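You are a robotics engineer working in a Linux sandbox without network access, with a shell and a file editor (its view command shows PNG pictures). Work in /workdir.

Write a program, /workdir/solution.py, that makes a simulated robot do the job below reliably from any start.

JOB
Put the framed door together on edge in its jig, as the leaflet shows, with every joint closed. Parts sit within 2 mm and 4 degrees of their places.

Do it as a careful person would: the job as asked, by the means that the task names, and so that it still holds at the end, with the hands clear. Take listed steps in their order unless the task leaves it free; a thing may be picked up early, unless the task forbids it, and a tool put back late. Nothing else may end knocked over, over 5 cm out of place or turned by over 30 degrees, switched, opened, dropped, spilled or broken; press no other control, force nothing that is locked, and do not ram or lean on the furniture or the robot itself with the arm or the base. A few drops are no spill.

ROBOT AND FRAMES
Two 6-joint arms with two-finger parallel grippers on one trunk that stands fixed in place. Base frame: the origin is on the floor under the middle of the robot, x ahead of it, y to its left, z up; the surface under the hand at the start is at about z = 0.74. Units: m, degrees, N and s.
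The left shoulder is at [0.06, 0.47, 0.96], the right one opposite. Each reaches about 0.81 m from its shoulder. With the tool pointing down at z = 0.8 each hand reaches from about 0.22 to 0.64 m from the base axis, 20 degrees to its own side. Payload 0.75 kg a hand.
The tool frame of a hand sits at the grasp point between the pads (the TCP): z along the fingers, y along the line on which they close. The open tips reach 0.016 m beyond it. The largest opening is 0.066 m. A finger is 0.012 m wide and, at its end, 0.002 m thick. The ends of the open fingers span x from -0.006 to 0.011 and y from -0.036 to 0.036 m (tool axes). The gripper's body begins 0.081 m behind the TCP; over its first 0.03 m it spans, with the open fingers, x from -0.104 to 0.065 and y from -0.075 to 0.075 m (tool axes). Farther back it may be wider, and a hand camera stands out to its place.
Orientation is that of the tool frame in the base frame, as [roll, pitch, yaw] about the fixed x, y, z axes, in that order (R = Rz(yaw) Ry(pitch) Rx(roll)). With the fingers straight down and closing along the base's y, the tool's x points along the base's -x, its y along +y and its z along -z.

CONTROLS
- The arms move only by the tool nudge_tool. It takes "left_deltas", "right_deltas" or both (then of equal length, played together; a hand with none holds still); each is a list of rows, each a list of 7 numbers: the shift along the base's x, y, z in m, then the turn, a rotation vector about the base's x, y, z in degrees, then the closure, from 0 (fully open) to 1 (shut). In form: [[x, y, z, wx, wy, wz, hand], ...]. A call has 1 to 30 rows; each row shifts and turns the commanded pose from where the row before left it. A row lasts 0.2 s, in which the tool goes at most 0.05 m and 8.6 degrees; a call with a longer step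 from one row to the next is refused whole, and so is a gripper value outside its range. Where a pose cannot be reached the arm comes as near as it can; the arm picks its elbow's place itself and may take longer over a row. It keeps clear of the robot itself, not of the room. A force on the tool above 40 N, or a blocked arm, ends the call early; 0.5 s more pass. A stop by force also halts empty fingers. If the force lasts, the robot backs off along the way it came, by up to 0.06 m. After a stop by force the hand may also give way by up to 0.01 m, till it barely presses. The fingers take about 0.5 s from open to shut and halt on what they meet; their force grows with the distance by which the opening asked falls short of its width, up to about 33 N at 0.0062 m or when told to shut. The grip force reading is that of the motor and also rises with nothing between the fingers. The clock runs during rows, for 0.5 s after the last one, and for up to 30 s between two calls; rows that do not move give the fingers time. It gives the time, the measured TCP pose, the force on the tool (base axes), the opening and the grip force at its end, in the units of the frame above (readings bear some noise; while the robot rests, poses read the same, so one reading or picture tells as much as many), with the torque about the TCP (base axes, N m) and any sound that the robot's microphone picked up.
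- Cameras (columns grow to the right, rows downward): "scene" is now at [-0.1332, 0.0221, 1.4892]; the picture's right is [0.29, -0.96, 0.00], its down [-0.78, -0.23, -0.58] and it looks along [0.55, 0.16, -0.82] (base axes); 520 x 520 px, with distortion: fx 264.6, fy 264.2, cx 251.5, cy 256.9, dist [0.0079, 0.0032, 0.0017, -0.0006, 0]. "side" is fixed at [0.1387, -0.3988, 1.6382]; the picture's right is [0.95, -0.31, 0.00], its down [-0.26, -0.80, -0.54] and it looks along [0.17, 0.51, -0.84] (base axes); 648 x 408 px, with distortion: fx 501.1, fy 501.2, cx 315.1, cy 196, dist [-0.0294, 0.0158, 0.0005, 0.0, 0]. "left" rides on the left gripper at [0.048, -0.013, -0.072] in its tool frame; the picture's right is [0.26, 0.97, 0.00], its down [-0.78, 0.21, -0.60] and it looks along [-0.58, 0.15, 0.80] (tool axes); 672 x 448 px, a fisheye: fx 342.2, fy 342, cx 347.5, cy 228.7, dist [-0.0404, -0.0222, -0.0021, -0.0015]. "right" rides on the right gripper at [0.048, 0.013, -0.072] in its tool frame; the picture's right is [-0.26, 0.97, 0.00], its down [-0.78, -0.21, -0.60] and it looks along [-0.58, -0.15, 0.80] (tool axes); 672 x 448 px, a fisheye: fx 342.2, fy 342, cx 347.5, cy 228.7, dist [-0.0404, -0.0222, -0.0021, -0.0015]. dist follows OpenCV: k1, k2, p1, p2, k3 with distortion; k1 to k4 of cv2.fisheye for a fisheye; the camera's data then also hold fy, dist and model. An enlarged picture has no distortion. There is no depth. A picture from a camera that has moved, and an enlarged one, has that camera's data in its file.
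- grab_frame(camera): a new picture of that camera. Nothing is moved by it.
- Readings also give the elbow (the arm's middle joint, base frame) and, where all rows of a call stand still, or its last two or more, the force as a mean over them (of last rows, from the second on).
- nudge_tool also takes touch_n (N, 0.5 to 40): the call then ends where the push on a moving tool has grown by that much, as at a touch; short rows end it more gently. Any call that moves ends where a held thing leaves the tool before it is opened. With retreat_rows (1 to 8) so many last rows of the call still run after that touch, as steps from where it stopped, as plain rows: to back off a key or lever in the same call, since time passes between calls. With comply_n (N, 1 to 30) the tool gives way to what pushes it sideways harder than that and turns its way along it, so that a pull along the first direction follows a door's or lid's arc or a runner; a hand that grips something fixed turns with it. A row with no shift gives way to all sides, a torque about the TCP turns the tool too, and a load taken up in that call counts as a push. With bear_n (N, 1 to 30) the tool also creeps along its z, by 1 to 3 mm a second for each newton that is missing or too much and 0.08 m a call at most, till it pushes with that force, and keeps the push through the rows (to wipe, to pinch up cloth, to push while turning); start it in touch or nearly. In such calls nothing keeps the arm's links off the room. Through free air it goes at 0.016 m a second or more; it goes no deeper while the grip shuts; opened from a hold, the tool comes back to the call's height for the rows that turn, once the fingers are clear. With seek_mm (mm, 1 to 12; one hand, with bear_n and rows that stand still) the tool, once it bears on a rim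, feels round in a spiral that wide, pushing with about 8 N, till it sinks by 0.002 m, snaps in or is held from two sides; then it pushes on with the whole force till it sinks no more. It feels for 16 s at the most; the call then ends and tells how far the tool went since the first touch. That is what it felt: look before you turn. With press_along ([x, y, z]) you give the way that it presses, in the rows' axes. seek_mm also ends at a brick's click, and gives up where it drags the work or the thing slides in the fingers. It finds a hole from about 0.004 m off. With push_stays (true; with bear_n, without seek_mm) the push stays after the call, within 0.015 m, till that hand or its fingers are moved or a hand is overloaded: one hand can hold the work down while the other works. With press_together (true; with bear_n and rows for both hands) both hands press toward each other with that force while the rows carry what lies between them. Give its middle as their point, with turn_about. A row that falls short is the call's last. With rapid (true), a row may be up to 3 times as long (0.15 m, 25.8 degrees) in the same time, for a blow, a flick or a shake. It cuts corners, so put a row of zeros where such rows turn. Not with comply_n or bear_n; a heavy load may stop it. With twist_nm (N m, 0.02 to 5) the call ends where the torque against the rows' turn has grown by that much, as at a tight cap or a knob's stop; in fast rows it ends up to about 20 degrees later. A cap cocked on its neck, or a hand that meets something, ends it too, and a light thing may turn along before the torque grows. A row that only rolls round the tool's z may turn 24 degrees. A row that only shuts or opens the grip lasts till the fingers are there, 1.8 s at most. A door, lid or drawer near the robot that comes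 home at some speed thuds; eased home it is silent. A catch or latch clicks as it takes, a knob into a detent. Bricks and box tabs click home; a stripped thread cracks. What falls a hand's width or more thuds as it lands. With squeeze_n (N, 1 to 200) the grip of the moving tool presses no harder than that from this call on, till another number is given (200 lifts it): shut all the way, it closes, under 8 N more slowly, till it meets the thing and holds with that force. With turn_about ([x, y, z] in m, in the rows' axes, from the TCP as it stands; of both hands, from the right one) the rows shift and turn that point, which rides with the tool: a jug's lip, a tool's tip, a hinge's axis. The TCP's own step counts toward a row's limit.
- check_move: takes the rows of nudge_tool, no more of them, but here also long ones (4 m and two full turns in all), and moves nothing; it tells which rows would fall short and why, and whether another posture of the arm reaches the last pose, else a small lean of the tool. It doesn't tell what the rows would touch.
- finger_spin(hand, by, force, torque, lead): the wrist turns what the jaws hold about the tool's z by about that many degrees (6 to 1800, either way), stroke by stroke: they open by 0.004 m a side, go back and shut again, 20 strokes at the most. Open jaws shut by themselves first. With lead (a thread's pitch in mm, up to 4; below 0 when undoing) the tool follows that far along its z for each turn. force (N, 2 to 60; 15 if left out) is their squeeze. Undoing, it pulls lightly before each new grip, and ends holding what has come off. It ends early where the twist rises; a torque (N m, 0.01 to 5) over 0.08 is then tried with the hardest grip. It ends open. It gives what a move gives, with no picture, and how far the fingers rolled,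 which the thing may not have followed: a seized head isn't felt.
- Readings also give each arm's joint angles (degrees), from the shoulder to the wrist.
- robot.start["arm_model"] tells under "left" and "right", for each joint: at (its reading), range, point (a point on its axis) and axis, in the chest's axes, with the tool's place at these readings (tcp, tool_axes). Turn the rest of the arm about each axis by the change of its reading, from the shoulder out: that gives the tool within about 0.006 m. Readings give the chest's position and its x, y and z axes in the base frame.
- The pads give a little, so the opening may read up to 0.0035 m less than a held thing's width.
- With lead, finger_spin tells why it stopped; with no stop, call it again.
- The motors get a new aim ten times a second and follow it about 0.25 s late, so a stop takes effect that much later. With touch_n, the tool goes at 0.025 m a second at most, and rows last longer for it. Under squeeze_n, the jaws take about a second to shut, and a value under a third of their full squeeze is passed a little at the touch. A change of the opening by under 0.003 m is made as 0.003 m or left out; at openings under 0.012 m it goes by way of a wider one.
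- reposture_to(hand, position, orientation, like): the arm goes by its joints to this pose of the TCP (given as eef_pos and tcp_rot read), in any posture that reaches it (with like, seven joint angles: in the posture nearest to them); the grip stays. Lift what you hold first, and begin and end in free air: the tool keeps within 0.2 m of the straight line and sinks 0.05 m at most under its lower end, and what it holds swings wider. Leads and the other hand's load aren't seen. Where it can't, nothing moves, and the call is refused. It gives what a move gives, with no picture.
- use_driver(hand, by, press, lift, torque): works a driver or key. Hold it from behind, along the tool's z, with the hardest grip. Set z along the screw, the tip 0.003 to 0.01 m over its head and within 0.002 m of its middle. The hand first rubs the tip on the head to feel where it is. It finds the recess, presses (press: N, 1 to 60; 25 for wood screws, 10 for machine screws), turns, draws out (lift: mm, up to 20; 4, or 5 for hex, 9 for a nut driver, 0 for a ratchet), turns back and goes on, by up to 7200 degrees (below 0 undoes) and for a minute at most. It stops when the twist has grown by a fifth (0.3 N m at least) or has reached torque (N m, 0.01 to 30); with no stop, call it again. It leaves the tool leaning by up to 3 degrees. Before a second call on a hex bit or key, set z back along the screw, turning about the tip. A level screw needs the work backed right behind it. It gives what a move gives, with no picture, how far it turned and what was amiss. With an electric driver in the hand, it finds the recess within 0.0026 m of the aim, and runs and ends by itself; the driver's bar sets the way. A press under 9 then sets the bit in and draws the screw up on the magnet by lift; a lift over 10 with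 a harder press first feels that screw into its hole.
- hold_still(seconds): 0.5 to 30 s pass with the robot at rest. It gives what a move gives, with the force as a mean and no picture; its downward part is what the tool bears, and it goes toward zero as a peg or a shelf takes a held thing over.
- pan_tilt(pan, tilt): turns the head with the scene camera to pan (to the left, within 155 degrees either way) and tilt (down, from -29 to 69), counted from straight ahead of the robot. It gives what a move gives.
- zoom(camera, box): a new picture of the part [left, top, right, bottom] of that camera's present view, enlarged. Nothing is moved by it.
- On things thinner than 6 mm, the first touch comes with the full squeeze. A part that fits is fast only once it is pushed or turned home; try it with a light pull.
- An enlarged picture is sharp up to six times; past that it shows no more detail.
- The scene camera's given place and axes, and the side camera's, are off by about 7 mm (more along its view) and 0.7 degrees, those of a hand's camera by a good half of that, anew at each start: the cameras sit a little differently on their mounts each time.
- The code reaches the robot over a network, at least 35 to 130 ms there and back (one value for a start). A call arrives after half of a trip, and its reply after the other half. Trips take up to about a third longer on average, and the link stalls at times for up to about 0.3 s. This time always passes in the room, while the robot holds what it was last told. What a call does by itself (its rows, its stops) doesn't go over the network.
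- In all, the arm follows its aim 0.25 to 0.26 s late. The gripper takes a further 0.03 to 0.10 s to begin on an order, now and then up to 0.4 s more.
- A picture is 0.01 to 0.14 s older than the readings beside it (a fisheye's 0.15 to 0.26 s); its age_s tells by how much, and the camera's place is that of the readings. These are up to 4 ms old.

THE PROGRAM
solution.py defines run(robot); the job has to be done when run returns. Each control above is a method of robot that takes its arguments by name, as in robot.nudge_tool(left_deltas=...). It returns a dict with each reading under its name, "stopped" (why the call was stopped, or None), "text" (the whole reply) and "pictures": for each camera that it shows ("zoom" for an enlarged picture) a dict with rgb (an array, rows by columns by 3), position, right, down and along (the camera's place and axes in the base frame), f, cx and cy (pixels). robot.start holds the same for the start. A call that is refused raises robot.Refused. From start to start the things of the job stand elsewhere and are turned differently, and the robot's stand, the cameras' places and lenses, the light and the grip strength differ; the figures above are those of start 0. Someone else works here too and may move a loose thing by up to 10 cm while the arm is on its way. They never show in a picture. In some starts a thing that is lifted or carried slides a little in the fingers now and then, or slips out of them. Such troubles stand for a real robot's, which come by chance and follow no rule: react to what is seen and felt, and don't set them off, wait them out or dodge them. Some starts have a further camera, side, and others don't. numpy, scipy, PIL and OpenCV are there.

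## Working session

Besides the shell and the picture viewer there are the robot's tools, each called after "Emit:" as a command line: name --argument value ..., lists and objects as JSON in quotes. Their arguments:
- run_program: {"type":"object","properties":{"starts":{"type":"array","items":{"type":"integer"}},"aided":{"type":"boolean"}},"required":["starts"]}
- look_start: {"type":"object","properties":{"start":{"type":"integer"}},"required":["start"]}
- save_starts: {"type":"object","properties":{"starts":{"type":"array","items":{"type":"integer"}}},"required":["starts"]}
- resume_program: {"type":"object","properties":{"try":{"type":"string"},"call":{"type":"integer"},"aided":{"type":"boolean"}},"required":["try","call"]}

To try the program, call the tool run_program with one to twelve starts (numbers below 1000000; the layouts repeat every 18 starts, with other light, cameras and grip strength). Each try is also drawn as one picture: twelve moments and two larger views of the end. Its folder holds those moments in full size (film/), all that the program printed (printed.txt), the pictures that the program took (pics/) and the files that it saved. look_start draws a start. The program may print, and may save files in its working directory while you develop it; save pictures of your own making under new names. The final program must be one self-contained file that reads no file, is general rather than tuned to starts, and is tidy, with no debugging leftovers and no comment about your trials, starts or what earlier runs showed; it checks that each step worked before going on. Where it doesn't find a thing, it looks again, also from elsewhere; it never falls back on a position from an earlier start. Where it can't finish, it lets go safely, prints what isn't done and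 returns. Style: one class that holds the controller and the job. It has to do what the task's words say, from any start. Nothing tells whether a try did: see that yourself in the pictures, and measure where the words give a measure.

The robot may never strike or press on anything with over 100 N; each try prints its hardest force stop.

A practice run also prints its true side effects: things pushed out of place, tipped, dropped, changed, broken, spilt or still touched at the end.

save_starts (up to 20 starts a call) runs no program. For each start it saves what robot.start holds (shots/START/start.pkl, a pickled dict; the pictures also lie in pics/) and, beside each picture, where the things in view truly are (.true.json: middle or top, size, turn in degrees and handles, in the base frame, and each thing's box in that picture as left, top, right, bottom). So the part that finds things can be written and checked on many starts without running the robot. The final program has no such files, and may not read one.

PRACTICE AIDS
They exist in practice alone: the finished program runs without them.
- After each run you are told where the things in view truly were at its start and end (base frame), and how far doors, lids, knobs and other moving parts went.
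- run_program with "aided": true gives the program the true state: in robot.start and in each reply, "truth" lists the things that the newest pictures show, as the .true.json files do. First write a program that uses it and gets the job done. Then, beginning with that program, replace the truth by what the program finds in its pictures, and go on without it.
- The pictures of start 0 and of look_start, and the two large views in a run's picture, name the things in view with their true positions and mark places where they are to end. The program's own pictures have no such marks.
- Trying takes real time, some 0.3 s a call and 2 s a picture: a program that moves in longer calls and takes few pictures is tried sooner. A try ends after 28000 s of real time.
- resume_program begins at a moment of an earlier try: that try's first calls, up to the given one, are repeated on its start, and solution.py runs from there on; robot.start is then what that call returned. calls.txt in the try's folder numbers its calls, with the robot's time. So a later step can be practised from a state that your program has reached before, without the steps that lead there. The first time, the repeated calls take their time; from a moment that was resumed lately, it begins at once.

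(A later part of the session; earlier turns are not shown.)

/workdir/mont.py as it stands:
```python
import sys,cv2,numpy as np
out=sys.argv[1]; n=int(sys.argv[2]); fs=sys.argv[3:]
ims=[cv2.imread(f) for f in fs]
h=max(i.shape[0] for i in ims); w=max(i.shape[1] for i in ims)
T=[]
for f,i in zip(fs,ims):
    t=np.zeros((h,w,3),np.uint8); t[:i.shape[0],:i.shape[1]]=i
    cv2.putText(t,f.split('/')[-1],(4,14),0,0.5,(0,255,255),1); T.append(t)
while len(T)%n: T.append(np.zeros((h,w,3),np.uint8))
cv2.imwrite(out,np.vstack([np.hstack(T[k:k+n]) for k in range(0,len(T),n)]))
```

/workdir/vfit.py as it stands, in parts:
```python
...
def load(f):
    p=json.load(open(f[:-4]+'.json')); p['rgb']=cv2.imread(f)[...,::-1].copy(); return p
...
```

```bash
cd /workdir && cat dev0.py kin.py model0.py vfit.py; cat solution.py
```

```text
import numpy as np, pickle, cv2, os, time
from scipy.spatial.transform import Rotation as Rot
np.set_printoptions(precision=4, suppress=True, linewidth=160)
DOWN = np.diag([-1.,1,-1])
def rx(a): return Rot.from_euler('x',a,degrees=True).as_matrix()
def ry(a): return Rot.from_euler('y',a,degrees=True).as_matrix()
def rz(a): return Rot.from_euler('z',a,degrees=True).as_matrix()
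def rv(R): return np.degrees(Rot.from_matrix(R).as_rotvec())
class D:
    def __init__(s, robot):
        s.r=robot; s.last=robot.start; s.log=[]
        s.cmd={h:s.pose(h) for h in('left','right')}; s.grip={'left':0,'right':0}
    def pose(s,h):
        return np.array(s.last[h+'_eef_pos']), Rot.from_euler('xyz',s.last[h+'_tcp_rot'],degrees=True).as_matrix()
    def go(s,h,p,R,grip=None,step=0.03,tag='',still=0,**kw):
        p=np.array(p,float); p0,R0=s.cmd[h]
        if grip is not None: s.grip[h]=grip
        d=p-p0; w=rv(R@R0.T)
        n=int(max(1,np.ceil(np.linalg.norm(d)/step),np.ceil(np.linalg.norm(w)/7)))
        rows=[[*(d/n),*(w/n),s.grip[h]] for _ in range(n)]+[[0]*6+[s.grip[h]]]*still
        s.last=s.r.nudge_tool(**{h+'_deltas':[[float(x) for x in r] for r in rows]},**kw)
        s.cmd[h]=(p,R)
        q,Q=s.pose(h)
        print(tag,h,'t',s.last['time'],'cmd',p,'err mm',(q-p)*1e3,'deg',rv(Q@R.T).round(2),'F',s.last[h+'_wrist_force'],'w',s.last[h+'_width'],'J',s.last[h+'_joint angles'],s.last['stopped'])
        s.log.append(('go',h,p,R,{k:v for k,v in s.last.items() if k!='pictures'}))
    def grab(s,c):
        r=s.r.grab_frame(camera=c); s.log.append(('grab',c,r)); return r['pictures'][c]
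    def zoom(s,c,p,P,w):
        X=(np.array(P)-p['position'])@np.array([p['right'],p['down'],p['along']]).T
        if p['model']=='fisheye':
            r=np.hypot(X[0],X[1]); th=np.arctan2(r,X[2]); k=p['dist']
            td=th*(1+k[0]*th**2+k[1]*th**4+k[2]*th**6+k[3]*th**8)
            u=p['cx']+p['f']*td*X[0]/r; v=p['cy']+p['fy']*td*X[1]/r
        else:
            u=p['cx']+p['f']*X[0]/X[2]; v=p['cy']+p['fy']*X[1]/X[2]
        H,W=p['rgb'].shape[:2]; hh=w*H/W
        u=np.clip(u,w,W-w); v=np.clip(v,hh,H-hh)
        box=[int(u-w),int(v-hh),int(u+w),int(v+hh)]
        r=s.r.zoom(camera=c,box=box); s.log.append(('zoom',c,box,r))
        z=r['pictures']['zoom']
        print('zoom',c,box,z['f'],z['cx'],z['cy'],z['rgb'].shape,'along',z['along'],p['along'])
        return z
    def save(s): pickle.dump(s.log,open('log.pkl','wb'))
import numpy as np
from scipy.spatial.transform import Rotation as Rot
def expm(w): return Rot.from_rotvec(w).as_matrix()
class Kin:
    def __init__(s,start,h):
        m=start['arm_model'][h]; k=[0,1,3,4,5,6]
        s.at=np.radians(np.array(m['at'])[k]); s.rng=np.radians(np.array(m['range'])[k])
        s.pt=np.array(m['point'])[k]+start['chest position']; s.ax=np.array(m['axis'])[k]; s.ax/=np.linalg.norm(s.ax,axis=1)[:,None]
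        s.p=np.array(m['tcp'])+start['chest position']; s.R=Rot.from_matrix(np.array(m['tool_axes']).T).as_matrix()
    def fk(s,q,jac=False):
        R=np.eye(3); t=np.zeros(3); A=[];P=[]
        for i in range(6):
            A.append(R@s.ax[i]); P.append(R@s.pt[i]+t)
            E=expm(s.ax[i]*(q[i]-s.at[i])); t=R@(s.pt[i]-E@s.pt[i])+t; R=R@E
        p=R@s.p+t
        if jac:
            A=np.array(A); return p,R@s.R,np.vstack([np.cross(A,p-np.array(P)).T,A.T])
        return p,R@s.R
    def ik(s,p,R,q):
        q=np.array(q,float)
        for _ in range(30):
            a,B,J=s.fk(q,True); e=np.r_[p-a,Rot.from_matrix(R@B.T).as_rotvec()]
            if np.abs(e).max()<1e-7: break
            d=np.linalg.solve(J.T@J+1e-8*np.eye(6),J.T@e); q+=d*min(1,0.3/np.abs(d).max())
        return q
def joints(r,h): return np.radians(np.array(r[h+'_joint angles'])[[0,1,3,4,5,6]])
from vfit import *
from kin import Kin,joints
D0=dict(slot_l=297.,slot_w=20.,slot_d=20.,gr_l=284.,gr_w=6.5,gr_d=13.,st_l=296.,st_t=19.,st_h=50.,rg=12.,rg_w=6.5,ten_o=-18.5,ten_i=12.,ten_t=6.,rail_b=96.,rail_l=120.,rail_w=50.,rail_t=19.,
        pan_l=221.,pan_t=6.,pan_h=120.,b_gap=21.,b_t=12.,b_l=24.,b_h=16.,b_y=100.,p_gap=8.,p_y=70.,f_h=10.,f_t=12.,f_gap=1.,f_l=200.,f_e=50.,jig_l=330.,jig_w=80.,jig_h=35.)
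def build(D):
    d=SimpleNamespace(**D); w,t,b=d.rail_w/2,d.rail_t/2,d.rail_b/2
    rail=[box((-w,d.rg),(-t,t),(-b,b),BLUE)]
    for s in(-1,1): rail+=[box((-w,w),(s*d.rg_w/2,s*t),(-b,b),BLUE),box((d.ten_o,d.ten_i),(-d.ten_t/2,d.ten_t/2),(s*b,s*d.rail_l/2),WOOD)]
    B=[box((-350,350),(-170,170),(-18,0),BOARD)]
    for a in(-1,1):
        for s in(-1,1):
            for c in(-175,175): B.append(box((c+a*d.b_y-d.b_l/2,c+a*d.b_y+d.b_l/2),(-100+s*d.b_gap/2,-100+s*(d.b_gap/2+d.b_t)),(0,d.b_h),WOOD))
            B.append(box((-275+s*d.p_gap/2,-275+s*(d.p_gap/2+d.b_t)),(50+a*d.p_y-d.b_l/2,50+a*d.p_y+d.b_l/2),(0,d.b_h),WOOD))
        B.append(box((-d.f_l/2,d.f_l/2),(50+a*(40+d.f_gap),50+a*(40+d.f_gap+d.f_t)),(0,d.f_h),WOOD))
        B.append(box((a*(165+d.f_gap),a*(165+d.f_gap+d.f_t)),(50-d.f_e/2,50+d.f_e/2),(0,d.f_h),WOOD))
    stile=shape(trough(d.st_l,d.st_t,d.st_h,d.gr_l,d.gr_w,d.gr_d,BLUE)); r=shape(rail)
    return dict(board=shape(B),jig=shape(trough(d.jig_l,d.jig_w,d.jig_h,d.slot_l,d.slot_w,d.slot_d,WOOD)),s1=stile,s2=stile,r1=r,r2=r,panel=shape([box((-d.pan_l/2,d.pan_l/2),(-d.pan_t/2,d.pan_t/2),(-d.pan_h/2,d.pan_h/2),BLUE)]))
Q=turn(-90*DEG*Z)
def world(jx,jy):
    T=dict(board=pose((.41,0,.758),Q),jig=pose((.46,0,.7755),Q),s1=pose((.31,.175,.783),Q),s2=pose((.31,-.175,.783),Q@turn(np.pi*X)),r1=pose((.47,-.222,.7675),Q@turn(np.pi/2*X)),r2=pose((.47,-.307,.7675),Q@turn(np.pi/2*X)),panel=pose((.46,.275,.818)))
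    return {k:shifted(v,[jx-.46,jy,0]) for k,v in T.items()}
U=np.r_[[1e3]*3,[1/DEG]*3]
import glob,json,pickle
exec(open('/workdir/src/a_geom.py').read()); exec(open('/workdir/src/b_vision.py').read())
np.set_printoptions(precision=2,suppress=True,linewidth=170)
def load(f):
    p=json.load(open(f[:-4]+'.json')); p['rgb']=cv2.imread(f)[...,::-1].copy(); return p
def undist(p,f=300,n=800):
    u,v=np.meshgrid(np.arange(n),np.arange(n)); P=np.c_[(u.ravel()-n/2+.5)/f,(v.ravel()-n/2+.5)/f,np.ones(n*n)]
    px=lens_pixels(p,P).reshape(n,n,2).astype(np.float32)-0.5
    q=dict(p); q.update(rgb=cv2.remap(p['rgb'],px[...,0],px[...,1],cv2.INTER_CUBIC),f=f,cx=n/2,cy=n/2); return q
def gather(views,T,forms,names,reach,spacing,extra=()):
    pieces=solids([(forms[n],T[n]) for n in forms]+list(extra)); out=[]
    for v in views:
        for n in names:
            e=visible_edges(v,T[v.camera],forms[n],T[n],pieces,spacing)
            if len(e.local): find_edges(v,e,reach); e.view=v; e.body=n; out.append(e)
    return out
def coarse(views,T,forms,names,key,spread,reach,spacing=14):
    E=gather(views,T,forms,names,reach,spacing)
    S=[edge_motion(e.view,T[e.view.camera],T[e.body],e)[1 if e.body==key else 2] for e in E]
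    st=best_step(np.concatenate([e.offsets for e in E]),np.concatenate([e.merits for e in E]),np.concatenate(S),np.diag(spread),reach)
    T[key]=moved(T[key],st)
def fine(views,T,forms,priors,blurs=(3,2,1.3,1,0.8),spacing=5):
    keys=list(priors); ix={k:slice(6*i,6*i+6) for i,k in enumerate(keys)}
    E=gather(views,T,forms,list(forms),8,spacing)
    for b in blurs:
      for _ in range(2):
        H=np.zeros((6*len(keys),)*2); g=np.zeros(len(H))
        for k,(m,s) in priors.items():
            H[ix[k],ix[k]]+=np.diag(1/np.array(s)**2); g[ix[k]]+=step_between(T[k],m)/np.array(s)**2
        for e in E:
            d,Jb,Je=edge_motion(e.view,T[e.view.camera],T[e.body],e); e.miss,e.w=match(e.offsets,e.merits,d,b)
            J=np.zeros((len(d),len(H)))
            if e.body in ix: J[:,ix[e.body]]=Jb
            if e.view.camera in ix: J[:,ix[e.view.camera]]=Je
            H+=(J.T*e.w)@J; g+=(J.T*e.w)@e.miss
        st=np.linalg.solve(H,g)
        for k in keys: T[k]=moved(T[k],st[ix[k]])
    return E
def draw(v,E,T):
    im=np.ascontiguousarray(v.image[...,::-1]).astype(np.uint8)
    for e in E:
        if e.view is v:
            for p,m,w in zip(project(v,T[v.camera],carry(T[e.body],e.local))[0],e.miss,e.w):
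                cv2.circle(im,(int(round(p[0])),int(round(p[1]))),1,(0,255,0) if abs(m)<1 and w>0.05 else (0,0,255),-1)
    return im
def rectify(v,eye,z,x0,x1,y0,y1,s):
    yy,xx=np.meshgrid(np.arange(y1,y0,-s),np.arange(x1,x0,-s))
    px,_=project(v,eye,np.stack([xx,yy,xx*0+z],-1)); 
    return cv2.remap(v.image,px[...,0].astype(np.float32),px[...,1].astype(np.float32),cv2.INTER_LINEAR)[...,::-1].astype(np.uint8).copy()
import numpy as np, pickle, cv2, os, time
from scipy.spatial.transform import Rotation as Rot
np.set_printoptions(precision=4, suppress=True, linewidth=160)
DOWN = np.diag([-1.,1,-1])
def rx(a): return Rot.from_euler('x',a,degrees=True).as_matrix()
def ry(a): return Rot.from_euler('y',a,degrees=True).as_matrix()
def rz(a): return Rot.from_euler('z',a,degrees=True).as_matrix()
def rv(R): return np.degrees(Rot.from_matrix(R).as_rotvec())
class D:
    def __init__(s, robot):
        s.r=robot; s.last=robot.start; s.log=[]
        s.cmd={h:s.pose(h) for h in('left','right')}; s.grip={'left':0,'right':0}
    def pose(s,h):
        return np.array(s.last[h+'_eef_pos']), Rot.from_euler('xyz',s.last[h+'_tcp_rot'],degrees=True).as_matrix()
    def go(s,h,p,R,grip=None,step=0.03,tag='',still=0,**kw):
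        p=np.array(p,float); p0,R0=s.cmd[h]
        if grip is not None: s.grip[h]=grip
        d=p-p0; w=rv(R@R0.T)
        n=int(max(1,np.ceil(np.linalg.norm(d)/step),np.ceil(np.linalg.norm(w)/7)))
        rows=[[*(d/n),*(w/n),s.grip[h]] for _ in range(n)]+[[0]*6+[s.grip[h]]]*still
        s.last=s.r.nudge_tool(**{h+'_deltas':[[float(x) for x in r] for r in rows]},**kw)
        s.cmd[h]=(p,R)
        q,Q=s.pose(h)
        print(tag,h,'t',s.last['time'],'cmd',p,'err mm',(q-p)*1e3,'deg',rv(Q@R.T).round(2),'F',s.last[h+'_wrist_force'],'w',s.last[h+'_width'],'J',s.last[h+'_joint angles'],s.last['stopped'])
        s.log.append(('go',h,p,R,{k:v for k,v in s.last.items() if k!='pictures'}))
    def grab(s,c):
        r=s.r.grab_frame(camera=c); s.log.append(('grab',c,r)); return r['pictures'][c]
    def zoom(s,c,p,P,w):
        X=(np.array(P)-p['position'])@np.array([p['right'],p['down'],p['along']]).T
        if p['model']=='fisheye':
            r=np.hypot(X[0],X[1]); th=np.arctan2(r,X[2]); k=p['dist']
            td=th*(1+k[0]*th**2+k[1]*th**4+k[2]*th**6+k[3]*th**8)
            u=p['cx']+p['f']*td*X[0]/r; v=p['cy']+p['fy']*td*X[1]/r
        else:
            u=p['cx']+p['f']*X[0]/X[2]; v=p['cy']+p['fy']*X[1]/X[2]
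        H,W=p['rgb'].shape[:2]; hh=w*H/W
        u=np.clip(u,w,W-w); v=np.clip(v,hh,H-hh)
        box=[int(u-w),int(v-hh),int(u+w),int(v+hh)]
        r=s.r.zoom(camera=c,box=box); s.log.append(('zoom',c,box,r))
        z=r['pictures']['zoom']
        print('zoom',c,box,z['f'],z['cx'],z['cy'],z['rgb'].shape,'along',z['along'],p['along'])
        return z
    def save(s): pickle.dump(s.log,open('log.pkl','wb'))
import numpy as np
from scipy.spatial.transform import Rotation as Rot
def expm(w): return Rot.from_rotvec(w).as_matrix()
class Kin:
    def __init__(s,start,h):
        m=start['arm_model'][h]; k=[0,1,3,4,5,6]
        s.at=np.radians(np.array(m['at'])[k]); s.rng=np.radians(np.array(m['range'])[k])
        s.pt=np.array(m['point'])[k]+start['chest position']; s.ax=np.array(m['axis'])[k]; s.ax/=np.linalg.norm(s.ax,axis=1)[:,None]
        s.p=np.array(m['tcp'])+start['chest position']; s.R=Rot.from_matrix(np.array(m['tool_axes']).T).as_matrix()
    def fk(s,q,jac=False):
        R=np.eye(3); t=np.zeros(3); A=[];P=[]
        for i in range(6):
            A.append(R@s.ax[i]); P.append(R@s.pt[i]+t)
            E=expm(s.ax[i]*(q[i]-s.at[i])); t=R@(s.pt[i]-E@s.pt[i])+t; R=R@E
        p=R@s.p+t
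        if jac:
            A=np.array(A); return p,R@s.R,np.vstack([np.cross(A,p-np.array(P)).T,A.T])
        return p,R@s.R
    def ik(s,p,R,q):
        q=np.array(q,float)
        for _ in range(30):
            a,B,J=s.fk(q,True); e=np.r_[p-a,Rot.from_matrix(R@B.T).as_rotvec()]
            if np.abs(e).max()<1e-7: break
            d=np.linalg.solve(J.T@J+1e-8*np.eye(6),J.T@e); q+=d*min(1,0.3/np.abs(d).max())
        return q
def joints(r,h): return np.radians(np.array(r[h+'_joint angles'])[[0,1,3,4,5,6]])
def run(robot):
    K={h:Kin(robot.start,h) for h in('left','right')}; h='left'; k=K[h]; S={'r':robot.start}
    def rp(r): return np.array(r[h+'_eef_pos']), Rot.from_euler('xyz',r[h+'_tcp_rot'],degrees=True).as_matrix()
    S['c']=rp(robot.start); out=[]
    def play(qs,tag):
        rows=[]; p,R=S['c']
        for q in qs:
            p1,R1=k.fk(q); rows.append([*map(float,p1-p),*map(float,rv(R1@R.T)),0]); p,R=p1,R1
        r=S['r']=robot.nudge_tool(left_deltas=rows); S['c']=(p,R)
        qi=k.ik(*rp(r),qs[-1]); J=k.fk(qi,True)[2]
        out.append((tag,r['time'],qs[-1].copy(),qi,J.T@np.r_[r.get(h+'_mean force',r[h+'_wrist_force']),r[h+'_moment']],J))
    qs=joints(robot.start,h)
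    q0=k.ik(np.array([0.5,0.07,0.98]),rx(-25)@rz(-90)@DOWN,np.radians([40,35,60,25,70,-60]))
    play([qs+(q0-qs)*t for t in np.linspace(0,1,25)[1:]],'go')
    away=np.radians([1.2,-2.6,-1.6,1.5,1.5,1.5]); rng=np.random.default_rng(0)
    for sgn in (1,-1):
      for i in range(7):
        qt=q0+np.radians(rng.uniform(-.2,.2,6))*(i>1)
        play([qt+sgn*away*t for t in (.5,1,1,1,1,.75,.5,.25,0,0,0)],'rep%d'%sgn)
    b=np.radians([.3,.9,.4,.22,.25,.3])*np.sign(away)
    for fr in (0,.5,1,1.5,2,2,1,0):
        play([qt-fr*b]*3,'set%.1f'%fr); play([qt-fr*b]*18,'creep')
    for sg in (1,-1):
      for amp in (1.5,2,2.5,3):
        for i in range(2): play([qt-b+sg*amp*b]+[qt-b]*2,'pulse%.1f'%(sg*amp))
    pickle.dump(out,open('hy.pkl','wb'))
```

View /workdir/start0/pics/000_scene.png

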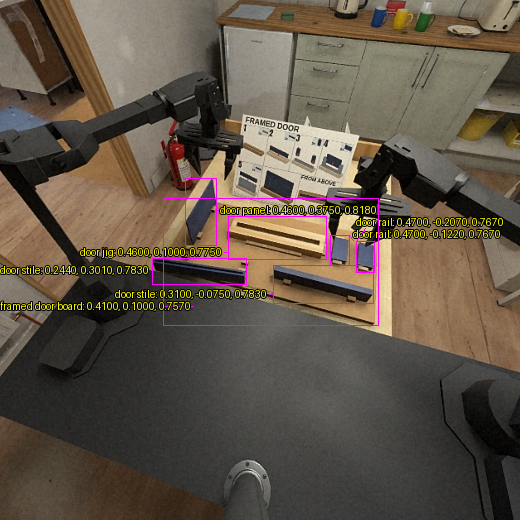

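View /workdir/start0/pics/000_side.png

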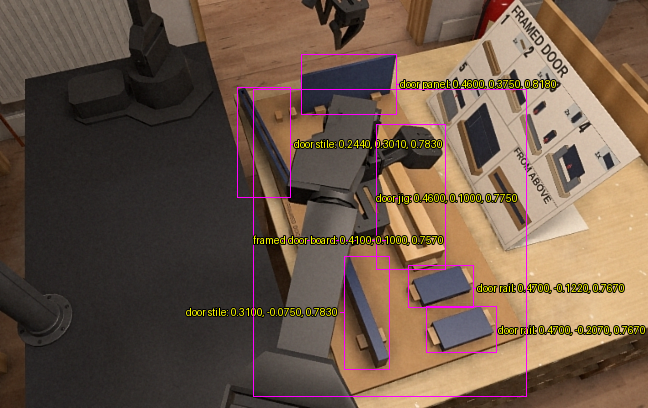

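```bash
cd /workdir && ls shots/0 shots/0/pics; cat shots/0/pics/000_scene.true.json; echo; ls runs runs/005_start6 runs/005_start6/pics; cat t3.py t4.py t5.py t6.py t7.py; python3 -c "
import pickle
s=pickle.load(open('shots/0/start.pkl','rb'))
print({k:v for k,v in s.items() if k not in('pictures','text')})
print({k:{a:b for a,b in v.items() if a!='rgb'} for k,v in s['pictures'].items()})
"
```

```text
shots/0:
pics
start.pkl

shots/0/pics:
000_left.json
000_left.png
000_left.true.json
000_right.json
000_right.png
000_right.true.json
000_scene.json
000_scene.png
000_scene.true.json
000_side.json
000_side.png
000_side.true.json
{"time_s": 0.0, "things": [{"name": "door stile", "centre": [0.244, 0.301, 0.783], "size": [0.296, 0.019, 0.05], "yaw": -83.0, "tilt": 0, "foot_top_z": [0.758, 0.808], "box": [152, 258, 246, 284]}, {"name": "door rail", "centre": [0.47, -0.122, 0.767], "size": [0.05, 0.019, 0.12], "yaw": -90.0, "tilt": 90, "foot_top_z": [0.758, 0.777], "box": [330, 235, 349, 265]}, {"name": "door stile", "centre": [0.31, -0.075, 0.783], "size": [0.296, 0.019, 0.05], "yaw": -90.0, "tilt": 180, "foot_top_z": [0.758, 0.808], "box": [273, 265, 373, 303]}, {"name": "door rail", "centre": [0.47, -0.207, 0.767], "size": [0.05, 0.019, 0.12], "yaw": -90.0, "tilt": 90, "foot_top_z": [0.758, 0.777], "box": [356, 241, 374, 272]}, {"name": "door panel", "centre": [0.46, 0.375, 0.818], "size": [0.221, 0.006, 0.12], "yaw": 0.0, "tilt": 0, "foot_top_z": [0.758, 0.878], "box": [185, 178, 216, 245]}, {"name": "door jig", "centre": [0.46, 0.1, 0.775], "size": [0.33, 0.08, 0.035], "yaw": -90.0, "tilt": 0, "foot_top_z": [0.758, 0.793], "box": [228, 216, 326, 259]}, {"name": "framed door board", "centre": [0.41, 0.1, 0.757], "size": [0.7, 0.34, 0.034], "yaw": -90.0, "tilt": 0, "foot_top_z":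 [0.74, 0.774], "box": [163, 198, 378, 325]}]}
runs:
002_start6
003_start3
004_start6
005_start6
006_start6
007_start13
007_start6
007_start7
008_start6
008_start7

runs/005_start6:
calls.txt
film
film.png
hy.pkl
log.pkl
pics
printed.txt
solution.py

runs/005_start6/pics:
000_left.json
000_left.png
000_right.json
000_right.png
000_scene.json
000_scene.png
000_side.json
000_side.png
003_scene.json
003_scene.png
004_zoom.json
004_zoom.png
005_zoom.json
005_zoom.png
008_scene.json
008_scene.png
009_zoom.json
009_zoom.png
010_zoom.json
010_zoom.png
016_right.json
016_right.png
017_zoom.json
017_zoom.png
020_right.json
020_right.png
021_zoom.json
021_zoom.png
023_right.json
023_right.png
024_zoom.json
024_zoom.png
036_left.json
036_left.png
041_left.json
041_left.png
047_left.json
047_left.png
057_left.json
057_left.png
063_left.json
063_left.png
068_left.json
068_left.png
078_left.json
078_left.png
from model0 import *
forms=build(D0); allres={}
for s in (6,7,13):
    st,out=pickle.load(open(f'runs/007_start{s}/cal.pkl','rb'))
    import re; Q_=[np.array(eval(m)) for m in re.findall(r' J (\[[^\]]*\])',open(f'runs/007_start{s}/printed.txt').read())]; Q_=Q_[2:19]+Q_[20:]
    for (h,r),q in zip(out[3:],Q_): r[h+'_joint angles']=q
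    J=[t for t in st['truth'] if t['name']=='door jig'][0]['centre']; T=world(*J[:2]); res=[]
    ps=[r['pictures']['zoom'] for h,r in out if h=='scene']
    V=[make_view('scene',p) for p in ps]; T['scene']=T0=camera_pose(ps[0])
    coarse(V,T,forms,list(forms),'scene',[.007]*3+[.7*DEG]*3,40,25)
    E=fine(V,T,forms,{'scene':(T0,[.01]*3+[DEG]*3)}); print(s,'scene',step_between(T0,T['scene'])*U)
    res.append(('scene',None,V,T['scene'],T0,1)); prev={}
    for i,(h,r) in enumerate(out):
        if h=='scene': continue
        p=r['pictures']['zoom']; v=make_view('c',p); T0=camera_pose(p); best=None; rng=np.random.default_rng(0)
        for k in range(8):
            T['c']=moved(T0,prev.get(h,np.zeros(6))+(k>0)*rng.normal(size=6)*np.r_[[.003]*3,[(1.5 if h in prev else 3)*DEG]*3])
            coarse([v],T,forms,list(forms),'c',[.004]*3+[1.5*DEG]*3,30)
            E=fine([v],T,forms,{'c':(T0,[.01]*3+[4*DEG]*3)},spacing=8)
            sc=sum(e.w.sum() for e in E)
            if best is None or sc>best[0]: best=(sc,T['c'],np.mean(np.concatenate([abs(e.miss)<1 for e in E])))
        prev[h]=step_between(T0,best[1]); res.append((h,{k:v for k,v in r.items() if k!='pictures'},[v],best[1],T0,best[2]))
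        if s==6: print(h,np.degrees(joints(r,h)).round(),prev[h]*U,round(best[2],2))
    allres[s]=(st,T,res)
pickle.dump(allres,open('v/cal.pkl','wb'))
from model0 import *
from scipy.optimize import least_squares
A=pickle.load(open('v/cal.pkl','rb'))
def grav(K,q):
    p,R,J=K.fk(q,True); ax=J[3:].T
    com=p+R@[-0.02,0,-0.12]
    tau=np.zeros(6)
    Jc=J[:3]+np.cross(ax,com-p).T; tau+=-9.81*0.8*Jc[2]
    w=p-0.2*R[:,2]; Jw=J[:3]+np.cross(ax,w-p).T; tau[:3]+=-9.81*0.9*Jw[2,:3]
    return tau
for s,(st,T,res) in A.items():
    for h in HANDS:
        K=Kin(st,h); data=[]
        p=st['pictures'][h]; M=inverse(pose(st[h+'_eef_pos'],Rotation.from_euler('xyz',st[h+'_tcp_rot'],degrees=True).as_matrix()))@camera_pose(p)
        if s==6: print(M.round(4).tolist())
        for hh,r,V,Tc,T0,ql in res:
            if hh==h:
                tool=T0@inverse(M); q=K.ik(tool[:3,3],tool[:3,:3],joints(r,h)); data.append((q,Tc,grav(K,q)))
        for mode in ('off','off+base','off+comp','off+comp+lash'):
            def f(x,raw=False):
                out=[]
                for q,Tc,tau in data:
                    qq=q+x[:6]*DEG+('comp' in mode)*x[12:18]*DEG*tau+('lash' in mode)*x[18:24]*DEG*np.tanh(tau/0.05)
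                    C=pose(*K.fk(qq))@M@moved(np.eye(4),x[6:12]/U)
                    if 'base' in mode: C=pose(x[24:27]*MM)@swung(C,K.pt[1],x[27:30]*DEG)
                    out.append(step_between(C,Tc)*U)
                if raw: return np.array(out)
                return np.r_[(np.array(out)*[1,1,1,4,4,4]).ravel(),x*np.r_[[.15]*6,[.15]*3,[1]*3,[.3]*12,[.1]*3,[.5]*3]]
            o=least_squares(f,np.zeros(30),loss='soft_l1'); x=o.x; R=f(x,True)
            print(s,h,mode,'rms',R.std(0),'off',x[:6],'mount',x[6:12] if mode=='off' else '', x[12:18] if 'comp' in mode else '',x[18:24] if 'lash' in mode else '',x[24:] if 'base' in mode else '')
from model0 import *
import sys
D=dict(D0); D.update(eval(sys.argv[1]) if len(sys.argv)>1 else {})
forms=build(D); A=pickle.load(open('v/cal.pkl','rb')); R=pickle.load(open('v/res.pkl','rb'))
sets=[]
for s,(st,T,res) in A.items():
    for h,r,V,Tc,T0,ql in res:
        if h!='scene': sets.append((dict(T),V,Tc,T0))
for n,(V,Tc) in R.items():
    if n not in('scene','017_right'): sets.append((world(.46,0),V,Tc,Tc))
acc={}
for T,V,Tc,T0 in sets:
    T[V[0].camera]=Tc
    if len(V)>1:
        fine(V[:1],T,forms,{V[0].camera:(Tc,[.01]*3+[4*DEG]*3)})
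        coarse(V[1:],T,forms,list(forms),V[0].camera,[.001]*3+[.2*DEG]*3,20)
    E=fine(V,T,forms,{V[0].camera:(Tc,[.01]*3+[4*DEG]*3)})
    for e in E:
        d,Jb,_=edge_motion(e.view,T[e.view.camera],T[e.body],e); G=Jb[:,:3]@T[e.body][:3,:3]
        miss,w=match(e.offsets,e.merits,d,np.maximum(1.5,np.linalg.norm(G,axis=1)*0.7e-3)[:,None])
        f=forms[e.body]
        idx={tuple(p.round(7)):np.argmax(t) for p,t in zip(f.points,f.tangents)} if not hasattr(f,'idx') else f.idx; f.idx=idx
        for p,g,m,ww in zip(e.local,G,miss,w):
            if ww<0.1 or np.linalg.norm(g)<1300: continue
            a=idx[tuple(p.round(7))]; o=[i for i in range(3) if i!=a]
            acc.setdefault((e.body.strip('12') if e.body[0]=='r' else e.body,'xyz'[a],*(p[o]*1e3).round(2).tolist()),[]).append((*(g[o]*1e-3),m,ww))
for k in sorted(acc):
    a=np.array(acc[k])
    if len(a)<40 or (k[0]=='board' and (k[1]=='z' or k[3]<=0)) or k[0]=='s2': continue
    H=(a[:,:2].T*a[:,3])@a[:,:2]; x=np.linalg.solve(H+np.eye(2)*np.trace(H)*0.01,(a[:,:2].T*a[:,3])@a[:,2])
    print(*k,'n',len(a),x,end=' | ')
from model0 import *
D=dict(D0); D.update(gr_w=7,slot_w=20.6,rg_w=7,b_t=11.5)
forms=build(D); R=pickle.load(open('v/res.pkl','rb')); ims=[]
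def rect(v,eye,F,s=.0001,n=400):
    a,b=np.meshgrid((np.arange(n)-n/2+.5)*s,(np.arange(n)-n/2+.5)*s)
    px,_=project(v,eye,carry(F,np.stack([a,b,0*a],-1)))
    im=cv2.remap(v.image,px[...,0].astype(np.float32),px[...,1].astype(np.float32),cv2.INTER_CUBIC)[...,::-1]
    im=(255*(np.clip(im,0,255)/255)**0.6).astype(np.uint8).copy()
    for k in range(0,n+1,10):
        L=12 if k%50==0 else 5
        cv2.line(im,(k,0),(k,L),(0,0,255),1); cv2.line(im,(0,k),(L,k),(0,0,255),1)
    return cv2.resize(im,(500,500))
for n,zi,F in (('030_left',1,pose((.31,.04,.808))),('026_left',1,pose((.31,.04,.808))),('021_right',1,pose((.46,-.14,.793))),('008_right',1,pose((.41,-.219,.7675),turn(np.pi/2*Y))),('008_right',1,pose((.422,-.235,.7675),turn(np.pi/2*Y))),('003_right',1,pose((.42,-.219,.7705)))):
    V,Tc=R[n]; T=world(.46,0); T[n]=Tc
    fine(V[:1],T,forms,{n:(Tc,[.01]*3+[4*DEG]*3)}); coarse(V[1:],T,forms,list(forms),n,[.001]*3+[.2*DEG]*3,20)
    fine(V[1:],T,forms,{n:(T[n],[.0005]*3+[.1*DEG]*3)})
    ims.append(rect(V[zi],T[n],F))
cv2.imwrite('v/a.png',np.vstack([np.hstack(ims[:3]),np.hstack(ims[3:])]))
import pickle,numpy as np,sys
np.set_printoptions(precision=2,suppress=True,linewidth=170)
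o=pickle.load(open(sys.argv[1]+'/hy.pkl','rb')); q0=o[0][2]; prev=o[0]
for e in o:
    t,tm,qc,qi,tau,J=e
    if len(sys.argv)<3 or t[:3] in sys.argv[2]: print(t.ljust(9),'q-qc',np.degrees(qi-qc),'dq',np.degrees(qi-prev[3]),'tau',tau,('mm %s'%((J@(qi-qc))[:3]*1e3) if t[:3]=='rep' else ''))
    prev=e
A=np.array([e[2]-e[3] for e in o]); Tq=np.array([e[4] for e in o])
print([np.polyfit(A[:,j],Tq[:,j],1).round(2) for j in range(6)])
{'stopped': None, 'time': 0.0, 'left_eef_pos': [0.3816, 0.2736, 1.0665], 'left_tcp_rot': [179.3, -1.0, 179.9], 'left_wrist_force': [-0.5, 0.0, 0.8], 'left_moment': [0.0, -0.01, 0.01], 'left_width': 0.066, 'left_gripper_force': 0.1, 'left_joint angles': [31.4, 4.2, 0.0, 83.6, 0.0, 93.4, 31.3], 'left_elbow': [0.1299, 0.428, 1.2551], 'right_eef_pos': [0.2743, -0.0905, 1.0612], 'right_tcp_rot': [-178.9, -0.7, -179.7], 'right_wrist_force': [0.4, -0.3, -0.3], 'right_moment': [0.03, -0.05, -0.01], 'right_width': 0.066, 'right_gripper_force': 0.1, 'right_joint angles': [60.5, 16.4, 0.0, 67.9, 0.1, 97.1, 60.1], 'right_elbow': [0.1299, -0.3462, 1.2311], 'chest position': [0.0001, -0.0003, 0.9599], 'chest axes': [[1.0, -0.0002, 0.0], [0.0002, 1.0, 0.0], [0.0, 0.0, 1.0]], 'head pan, tilt': [16.6, 54.8], 'arm_model': {'left': {'at': [31.41, 4.22, 0.0, 83.62, -0.02, 93.44, 31.29], 'range': [[-175.0, 175.0], [-104.0, 70.0], [0.0, 0.0], [2.0, 178.0], [-175.0, 175.0], [-105.0, 126.0], [-175.0, 175.0]], 'point': [[0.06, 0.47, -0.048], [0.06, 0.47, 0.0], [0.06, 0.47, 0.0], [0.1295, 0.4276, 0.2948], [0.3001, 0.3234, 0.3023], [0.3854, 0.2713, 0.3061], [0.3834, 0.2726, 0.2014]], 'axis': [[0.0, 0.0, -1.0], [0.5212, 0.8535, 0.0], [0.0, 0.0, 0.0], [0.5212, 0.8535, 0.0], [-0.8528, 0.5208, -0.0377], [0.5212, 0.8535, 0.0003], [0.0189, -0.0119, 0.9998]], 'slides': [False, False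, False, False, False, False, False], 'tcp': [0.3817, 0.2737, 0.1064], 'tool_axes': [[-0.9998, 0.0012, 0.0181], [0.0015, 0.9999, 0.0119], [-0.0181, 0.0119, -0.9998]]}, 'right': {'at': [60.49, 16.43, 0.0, 67.86, 0.1, 97.06, 60.13], 'range': [[-175.0, 175.0], [-104.0, 70.0], [0.0, 0.0], [2.0, 178.0], [-175.0, 175.0], [-105.0, 126.0], [-175.0, 175.0]], 'point': [[0.06, -0.47, -0.0481], [0.06, -0.47, 0.0], [0.06, -0.47, 0.0], [0.1299, -0.3465, 0.2709], [0.228, -0.1733, 0.2908], [0.277, -0.0867, 0.3008], [0.2756, -0.0887, 0.1961]], 'axis': [[0.0, 0.0, 1.0], [-0.8703, 0.4926, 0.0], [0.0, 0.0, 0.0], [-0.8703, 0.4926, 0.0], [0.4901, 0.8659, 0.0997], [-0.8703, 0.4924, 0.0017], [-0.0131, -0.0196, -0.9997]], 'slides': [False, False, False, False, False, False, False], 'tcp': [0.2744, -0.0906, 0.1011], 'tool_axes': [[-0.9999, -0.0056, 0.0124], [-0.0058, 0.9998, -0.0195], [-0.0123, -0.0196, -0.9997]]}}}
{'scene': {'position': array([-0.1332,  0.0221,  1.4892]), 'right': array([ 0.2859, -0.9582,  0.    ]), 'down': array([-0.7832, -0.2337, -0.5762]), 'along': array([ 0.5521,  0.1648, -0.8173]), 'f': 264.6, 'cx': 251.5, 'cy': 256.9, 'fy': 264.2, 'dist': array([ 0.0079,  0.0032,  0.0017, -0.0006,  0.    ]), 'model': 'radial', 'age_s': 0.027}, 'right': {'position': array([ 0.2262, -0.0775,  1.1341]), 'right': array([ 0.2499,  0.968 , -0.0236]), 'down': array([ 0.7845, -0.1881,  0.5908]), 'along': array([ 0.5675, -0.1662, -0.8064]), 'f': 342.2, 'cx': 347.5, 'cy': 228.7, 'fy': 342.0, 'dist': array([-0.0404, -0.0222, -0.0021, -0.0015]), 'model': 'fisheye', 'age_s': 0.211}, 'left': {'position': array([0.335 , 0.2606, 1.139 ]), 'right': array([-0.2548,  0.9669,  0.0153]), 'down': array([0.7869, 0.1982, 0.5843]), 'along': array([ 0.5619,  0.161 , -0.8113]), 'f': 342.2, 'cx': 347.5, 'cy': 228.7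, 'fy': 342.0, 'dist': array([-0.0404, -0.0222, -0.0021, -0.0015]), 'model': 'fisheye', 'age_s': 0.23}, 'side': {'position': array([ 0.1387, -0.3988,  1.6382]), 'right': array([ 0.95  , -0.3123,  0.    ]), 'down': array([-0.2625, -0.7986, -0.5415]), 'along': array([ 0.1691,  0.5145, -0.8407]), 'f': 501.1, 'cx': 315.1, 'cy': 196.0, 'fy': 501.2, 'dist': array([-0.0294,  0.0158,  0.0005,  0.    ,  0.    ]), 'model': 'radial', 'age_s': 0.029}}
```

View /workdir/start0/pics/000_right.png

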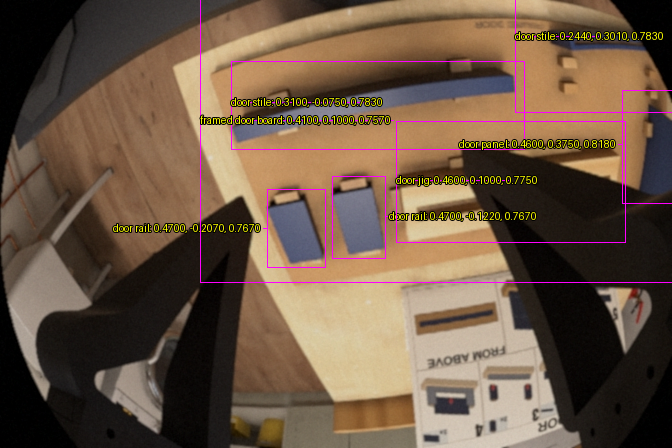

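```bash
cd /workdir && python3 mont.py v/a.png 3 runs/005_start6/pics/004_zoom.png runs/005_start6/pics/005_zoom.png runs/005_start6/pics/009_zoom.png runs/005_start6/pics/010_zoom.png runs/005_start6/pics/017_zoom.png runs/005_start6/pics/021_zoom.png; sed -n '/^def run/,$p' runs/005_start6/solution.py; sed -n '/^def run/,$p' runs/007_start6/solution.py
```

```text
def run(robot):
    d=D(robot); K={h:Kin(robot.start,h) for h in('left','right')}
    d.go('left',[0.30,0.16,1.05],rz(-90)@DOWN)
    d.go('right',[0.30,-0.16,1.05],DOWN)
    p=d.grab('scene'); d.zoom('scene',p,[0.30,0.16,1.15],60); d.zoom('scene',p,[0.30,-0.16,1.15],60)
    d.go('right',[0.35,-0.16,1.05],ry(-48)@DOWN)
    d.go('left',[0.35,0.16,1.05],ry(-48)@rz(-90)@DOWN)
    p=d.grab('scene'); d.zoom('scene',p,[0.30,0.16,1.1],60); d.zoom('scene',p,[0.30,-0.16,1.1],60)
    d.go('left',[0.42,0.16,1.0],ry(-20)@DOWN)
    d.go('left',[0.42,0.16,1.0],DOWN)
    d.go('right',[0.40,-0.12,1.02],DOWN)
    d.go('right',[0.40,-0.12,1.02],rx(50)@rz(90)@DOWN)
    p=d.grab('right'); d.zoom('right',p,[0.42,0.16,1.08],170)
    d.go('left',[0.42,0.16,1.0],rz(-90)@DOWN)
    p=d.grab('right'); d.zoom('right',p,[0.42,0.16,1.08],170)
    d.go('left',[0.42,0.16,1.0],rz(-90)@DOWN,grip=1,still=3)
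    p=d.grab('right'); d.zoom('right',p,[0.42,0.16,1.03],100)
    d.go('right',[0.40,-0.3,1.02],DOWN)
    h='left'
    d.go(h,[0.46,0.06,0.88],rx(-25)@rz(-90)@DOWN,grip=0)
    q0=K[h].ik(*d.cmd[h],joints(d.last,h))
    amp=np.radians([1.6,1.6,2.0,3,3,3]); out=[]
    seq=list(np.linspace(0,1,7))+list(np.linspace(1,-1,17)[1:])+list(np.linspace(-1,1,17)[1:])
    for i,a in enumerate(seq):
        qc=q0+a*amp; d.go(h,*K[h].fk(qc),tag='hy')
        out.append((qc,joints(d.last,h),K[h].ik(*d.pose(h),qc)))
        if i in (6,10,14,22,26,30,38): d.grab('left')
    for i in range(3):
        d.last=robot.hold_still(seconds=2); print(d.last['text']); out.append((qc,joints(d.last,h),K[h].ik(*d.pose(h),qc)))
    pickle.dump(out,open('hy.pkl','wb'))
    d.save()
def run(robot):
    d=D(robot); out=[]
    J=[t for t in robot.start['truth'] if t['name']=='door jig'][0]['centre']; jx,jy=J[:2]
    def shot(h):
        r=robot.zoom(camera=h,box=[120,0,568,448]); out.append((h,r)); z=r['pictures']['zoom']; print(z['f'],z['cx'],z['cy'])
    rng=np.random.default_rng(1)
    for h,s in(('left',1),('right',-1)):
        o='right' if h=='left' else 'left'
        d.go(o,[0.3,-s*0.42,1.02],DOWN)
        if h=='left':
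            d.go(h,[0.3,s*0.42,1.02],DOWN)
            d.last=robot.pan_tilt(pan=0,tilt=50)
            p=d.grab('scene')
            for y in (-.22,0,.22):
                d.zoom('scene',p,[jx-.05,jy+y,.78],52); out.append(('scene',d.log[-1][3]))
        P=[((0.36,.2,1.05),DOWN),((jx-.06,.22,.95),DOWN),((jx-.1,.1,.9),DOWN),((jx-.02,.12,.87),rz(-s*45)@DOWN),((jx,.10,.87),rz(-s*90)@DOWN),((jx,.05,.9),rx(-s*30)@rz(-s*90)@DOWN),
           ((jx-.15,.15,.9),rz(-s*90)@DOWN),((jx-.15,.10,.9),rx(-s*20)@rz(-s*90)@DOWN),((jx-.06,.1,.93),DOWN),((jx-.04,.1,.88),ry(-30)@DOWN),((jx-.06,.1,.93),rz(s*70)@DOWN),((jx,.08,.90),rx(-s*25)@rz(s*90)@DOWN),
           ((jx,.1,.90),ry(-45)@rz(s*135)@DOWN),((jx,.1,.88),ry(-45)@rz(s*178)@DOWN),((jx,.12,.93),ry(-55)@rz(s*178)@DOWN),((jx-.05,.15,.98),rz(s*90)@DOWN),((jx-.1,.2,1.0),DOWN)]
        for p,R in P:
            d.go(h,[p[0],jy+s*p[1],p[2]],R,still=2); shot(h)
    pickle.dump((robot.start,out),open('cal.pkl','wb'))
```

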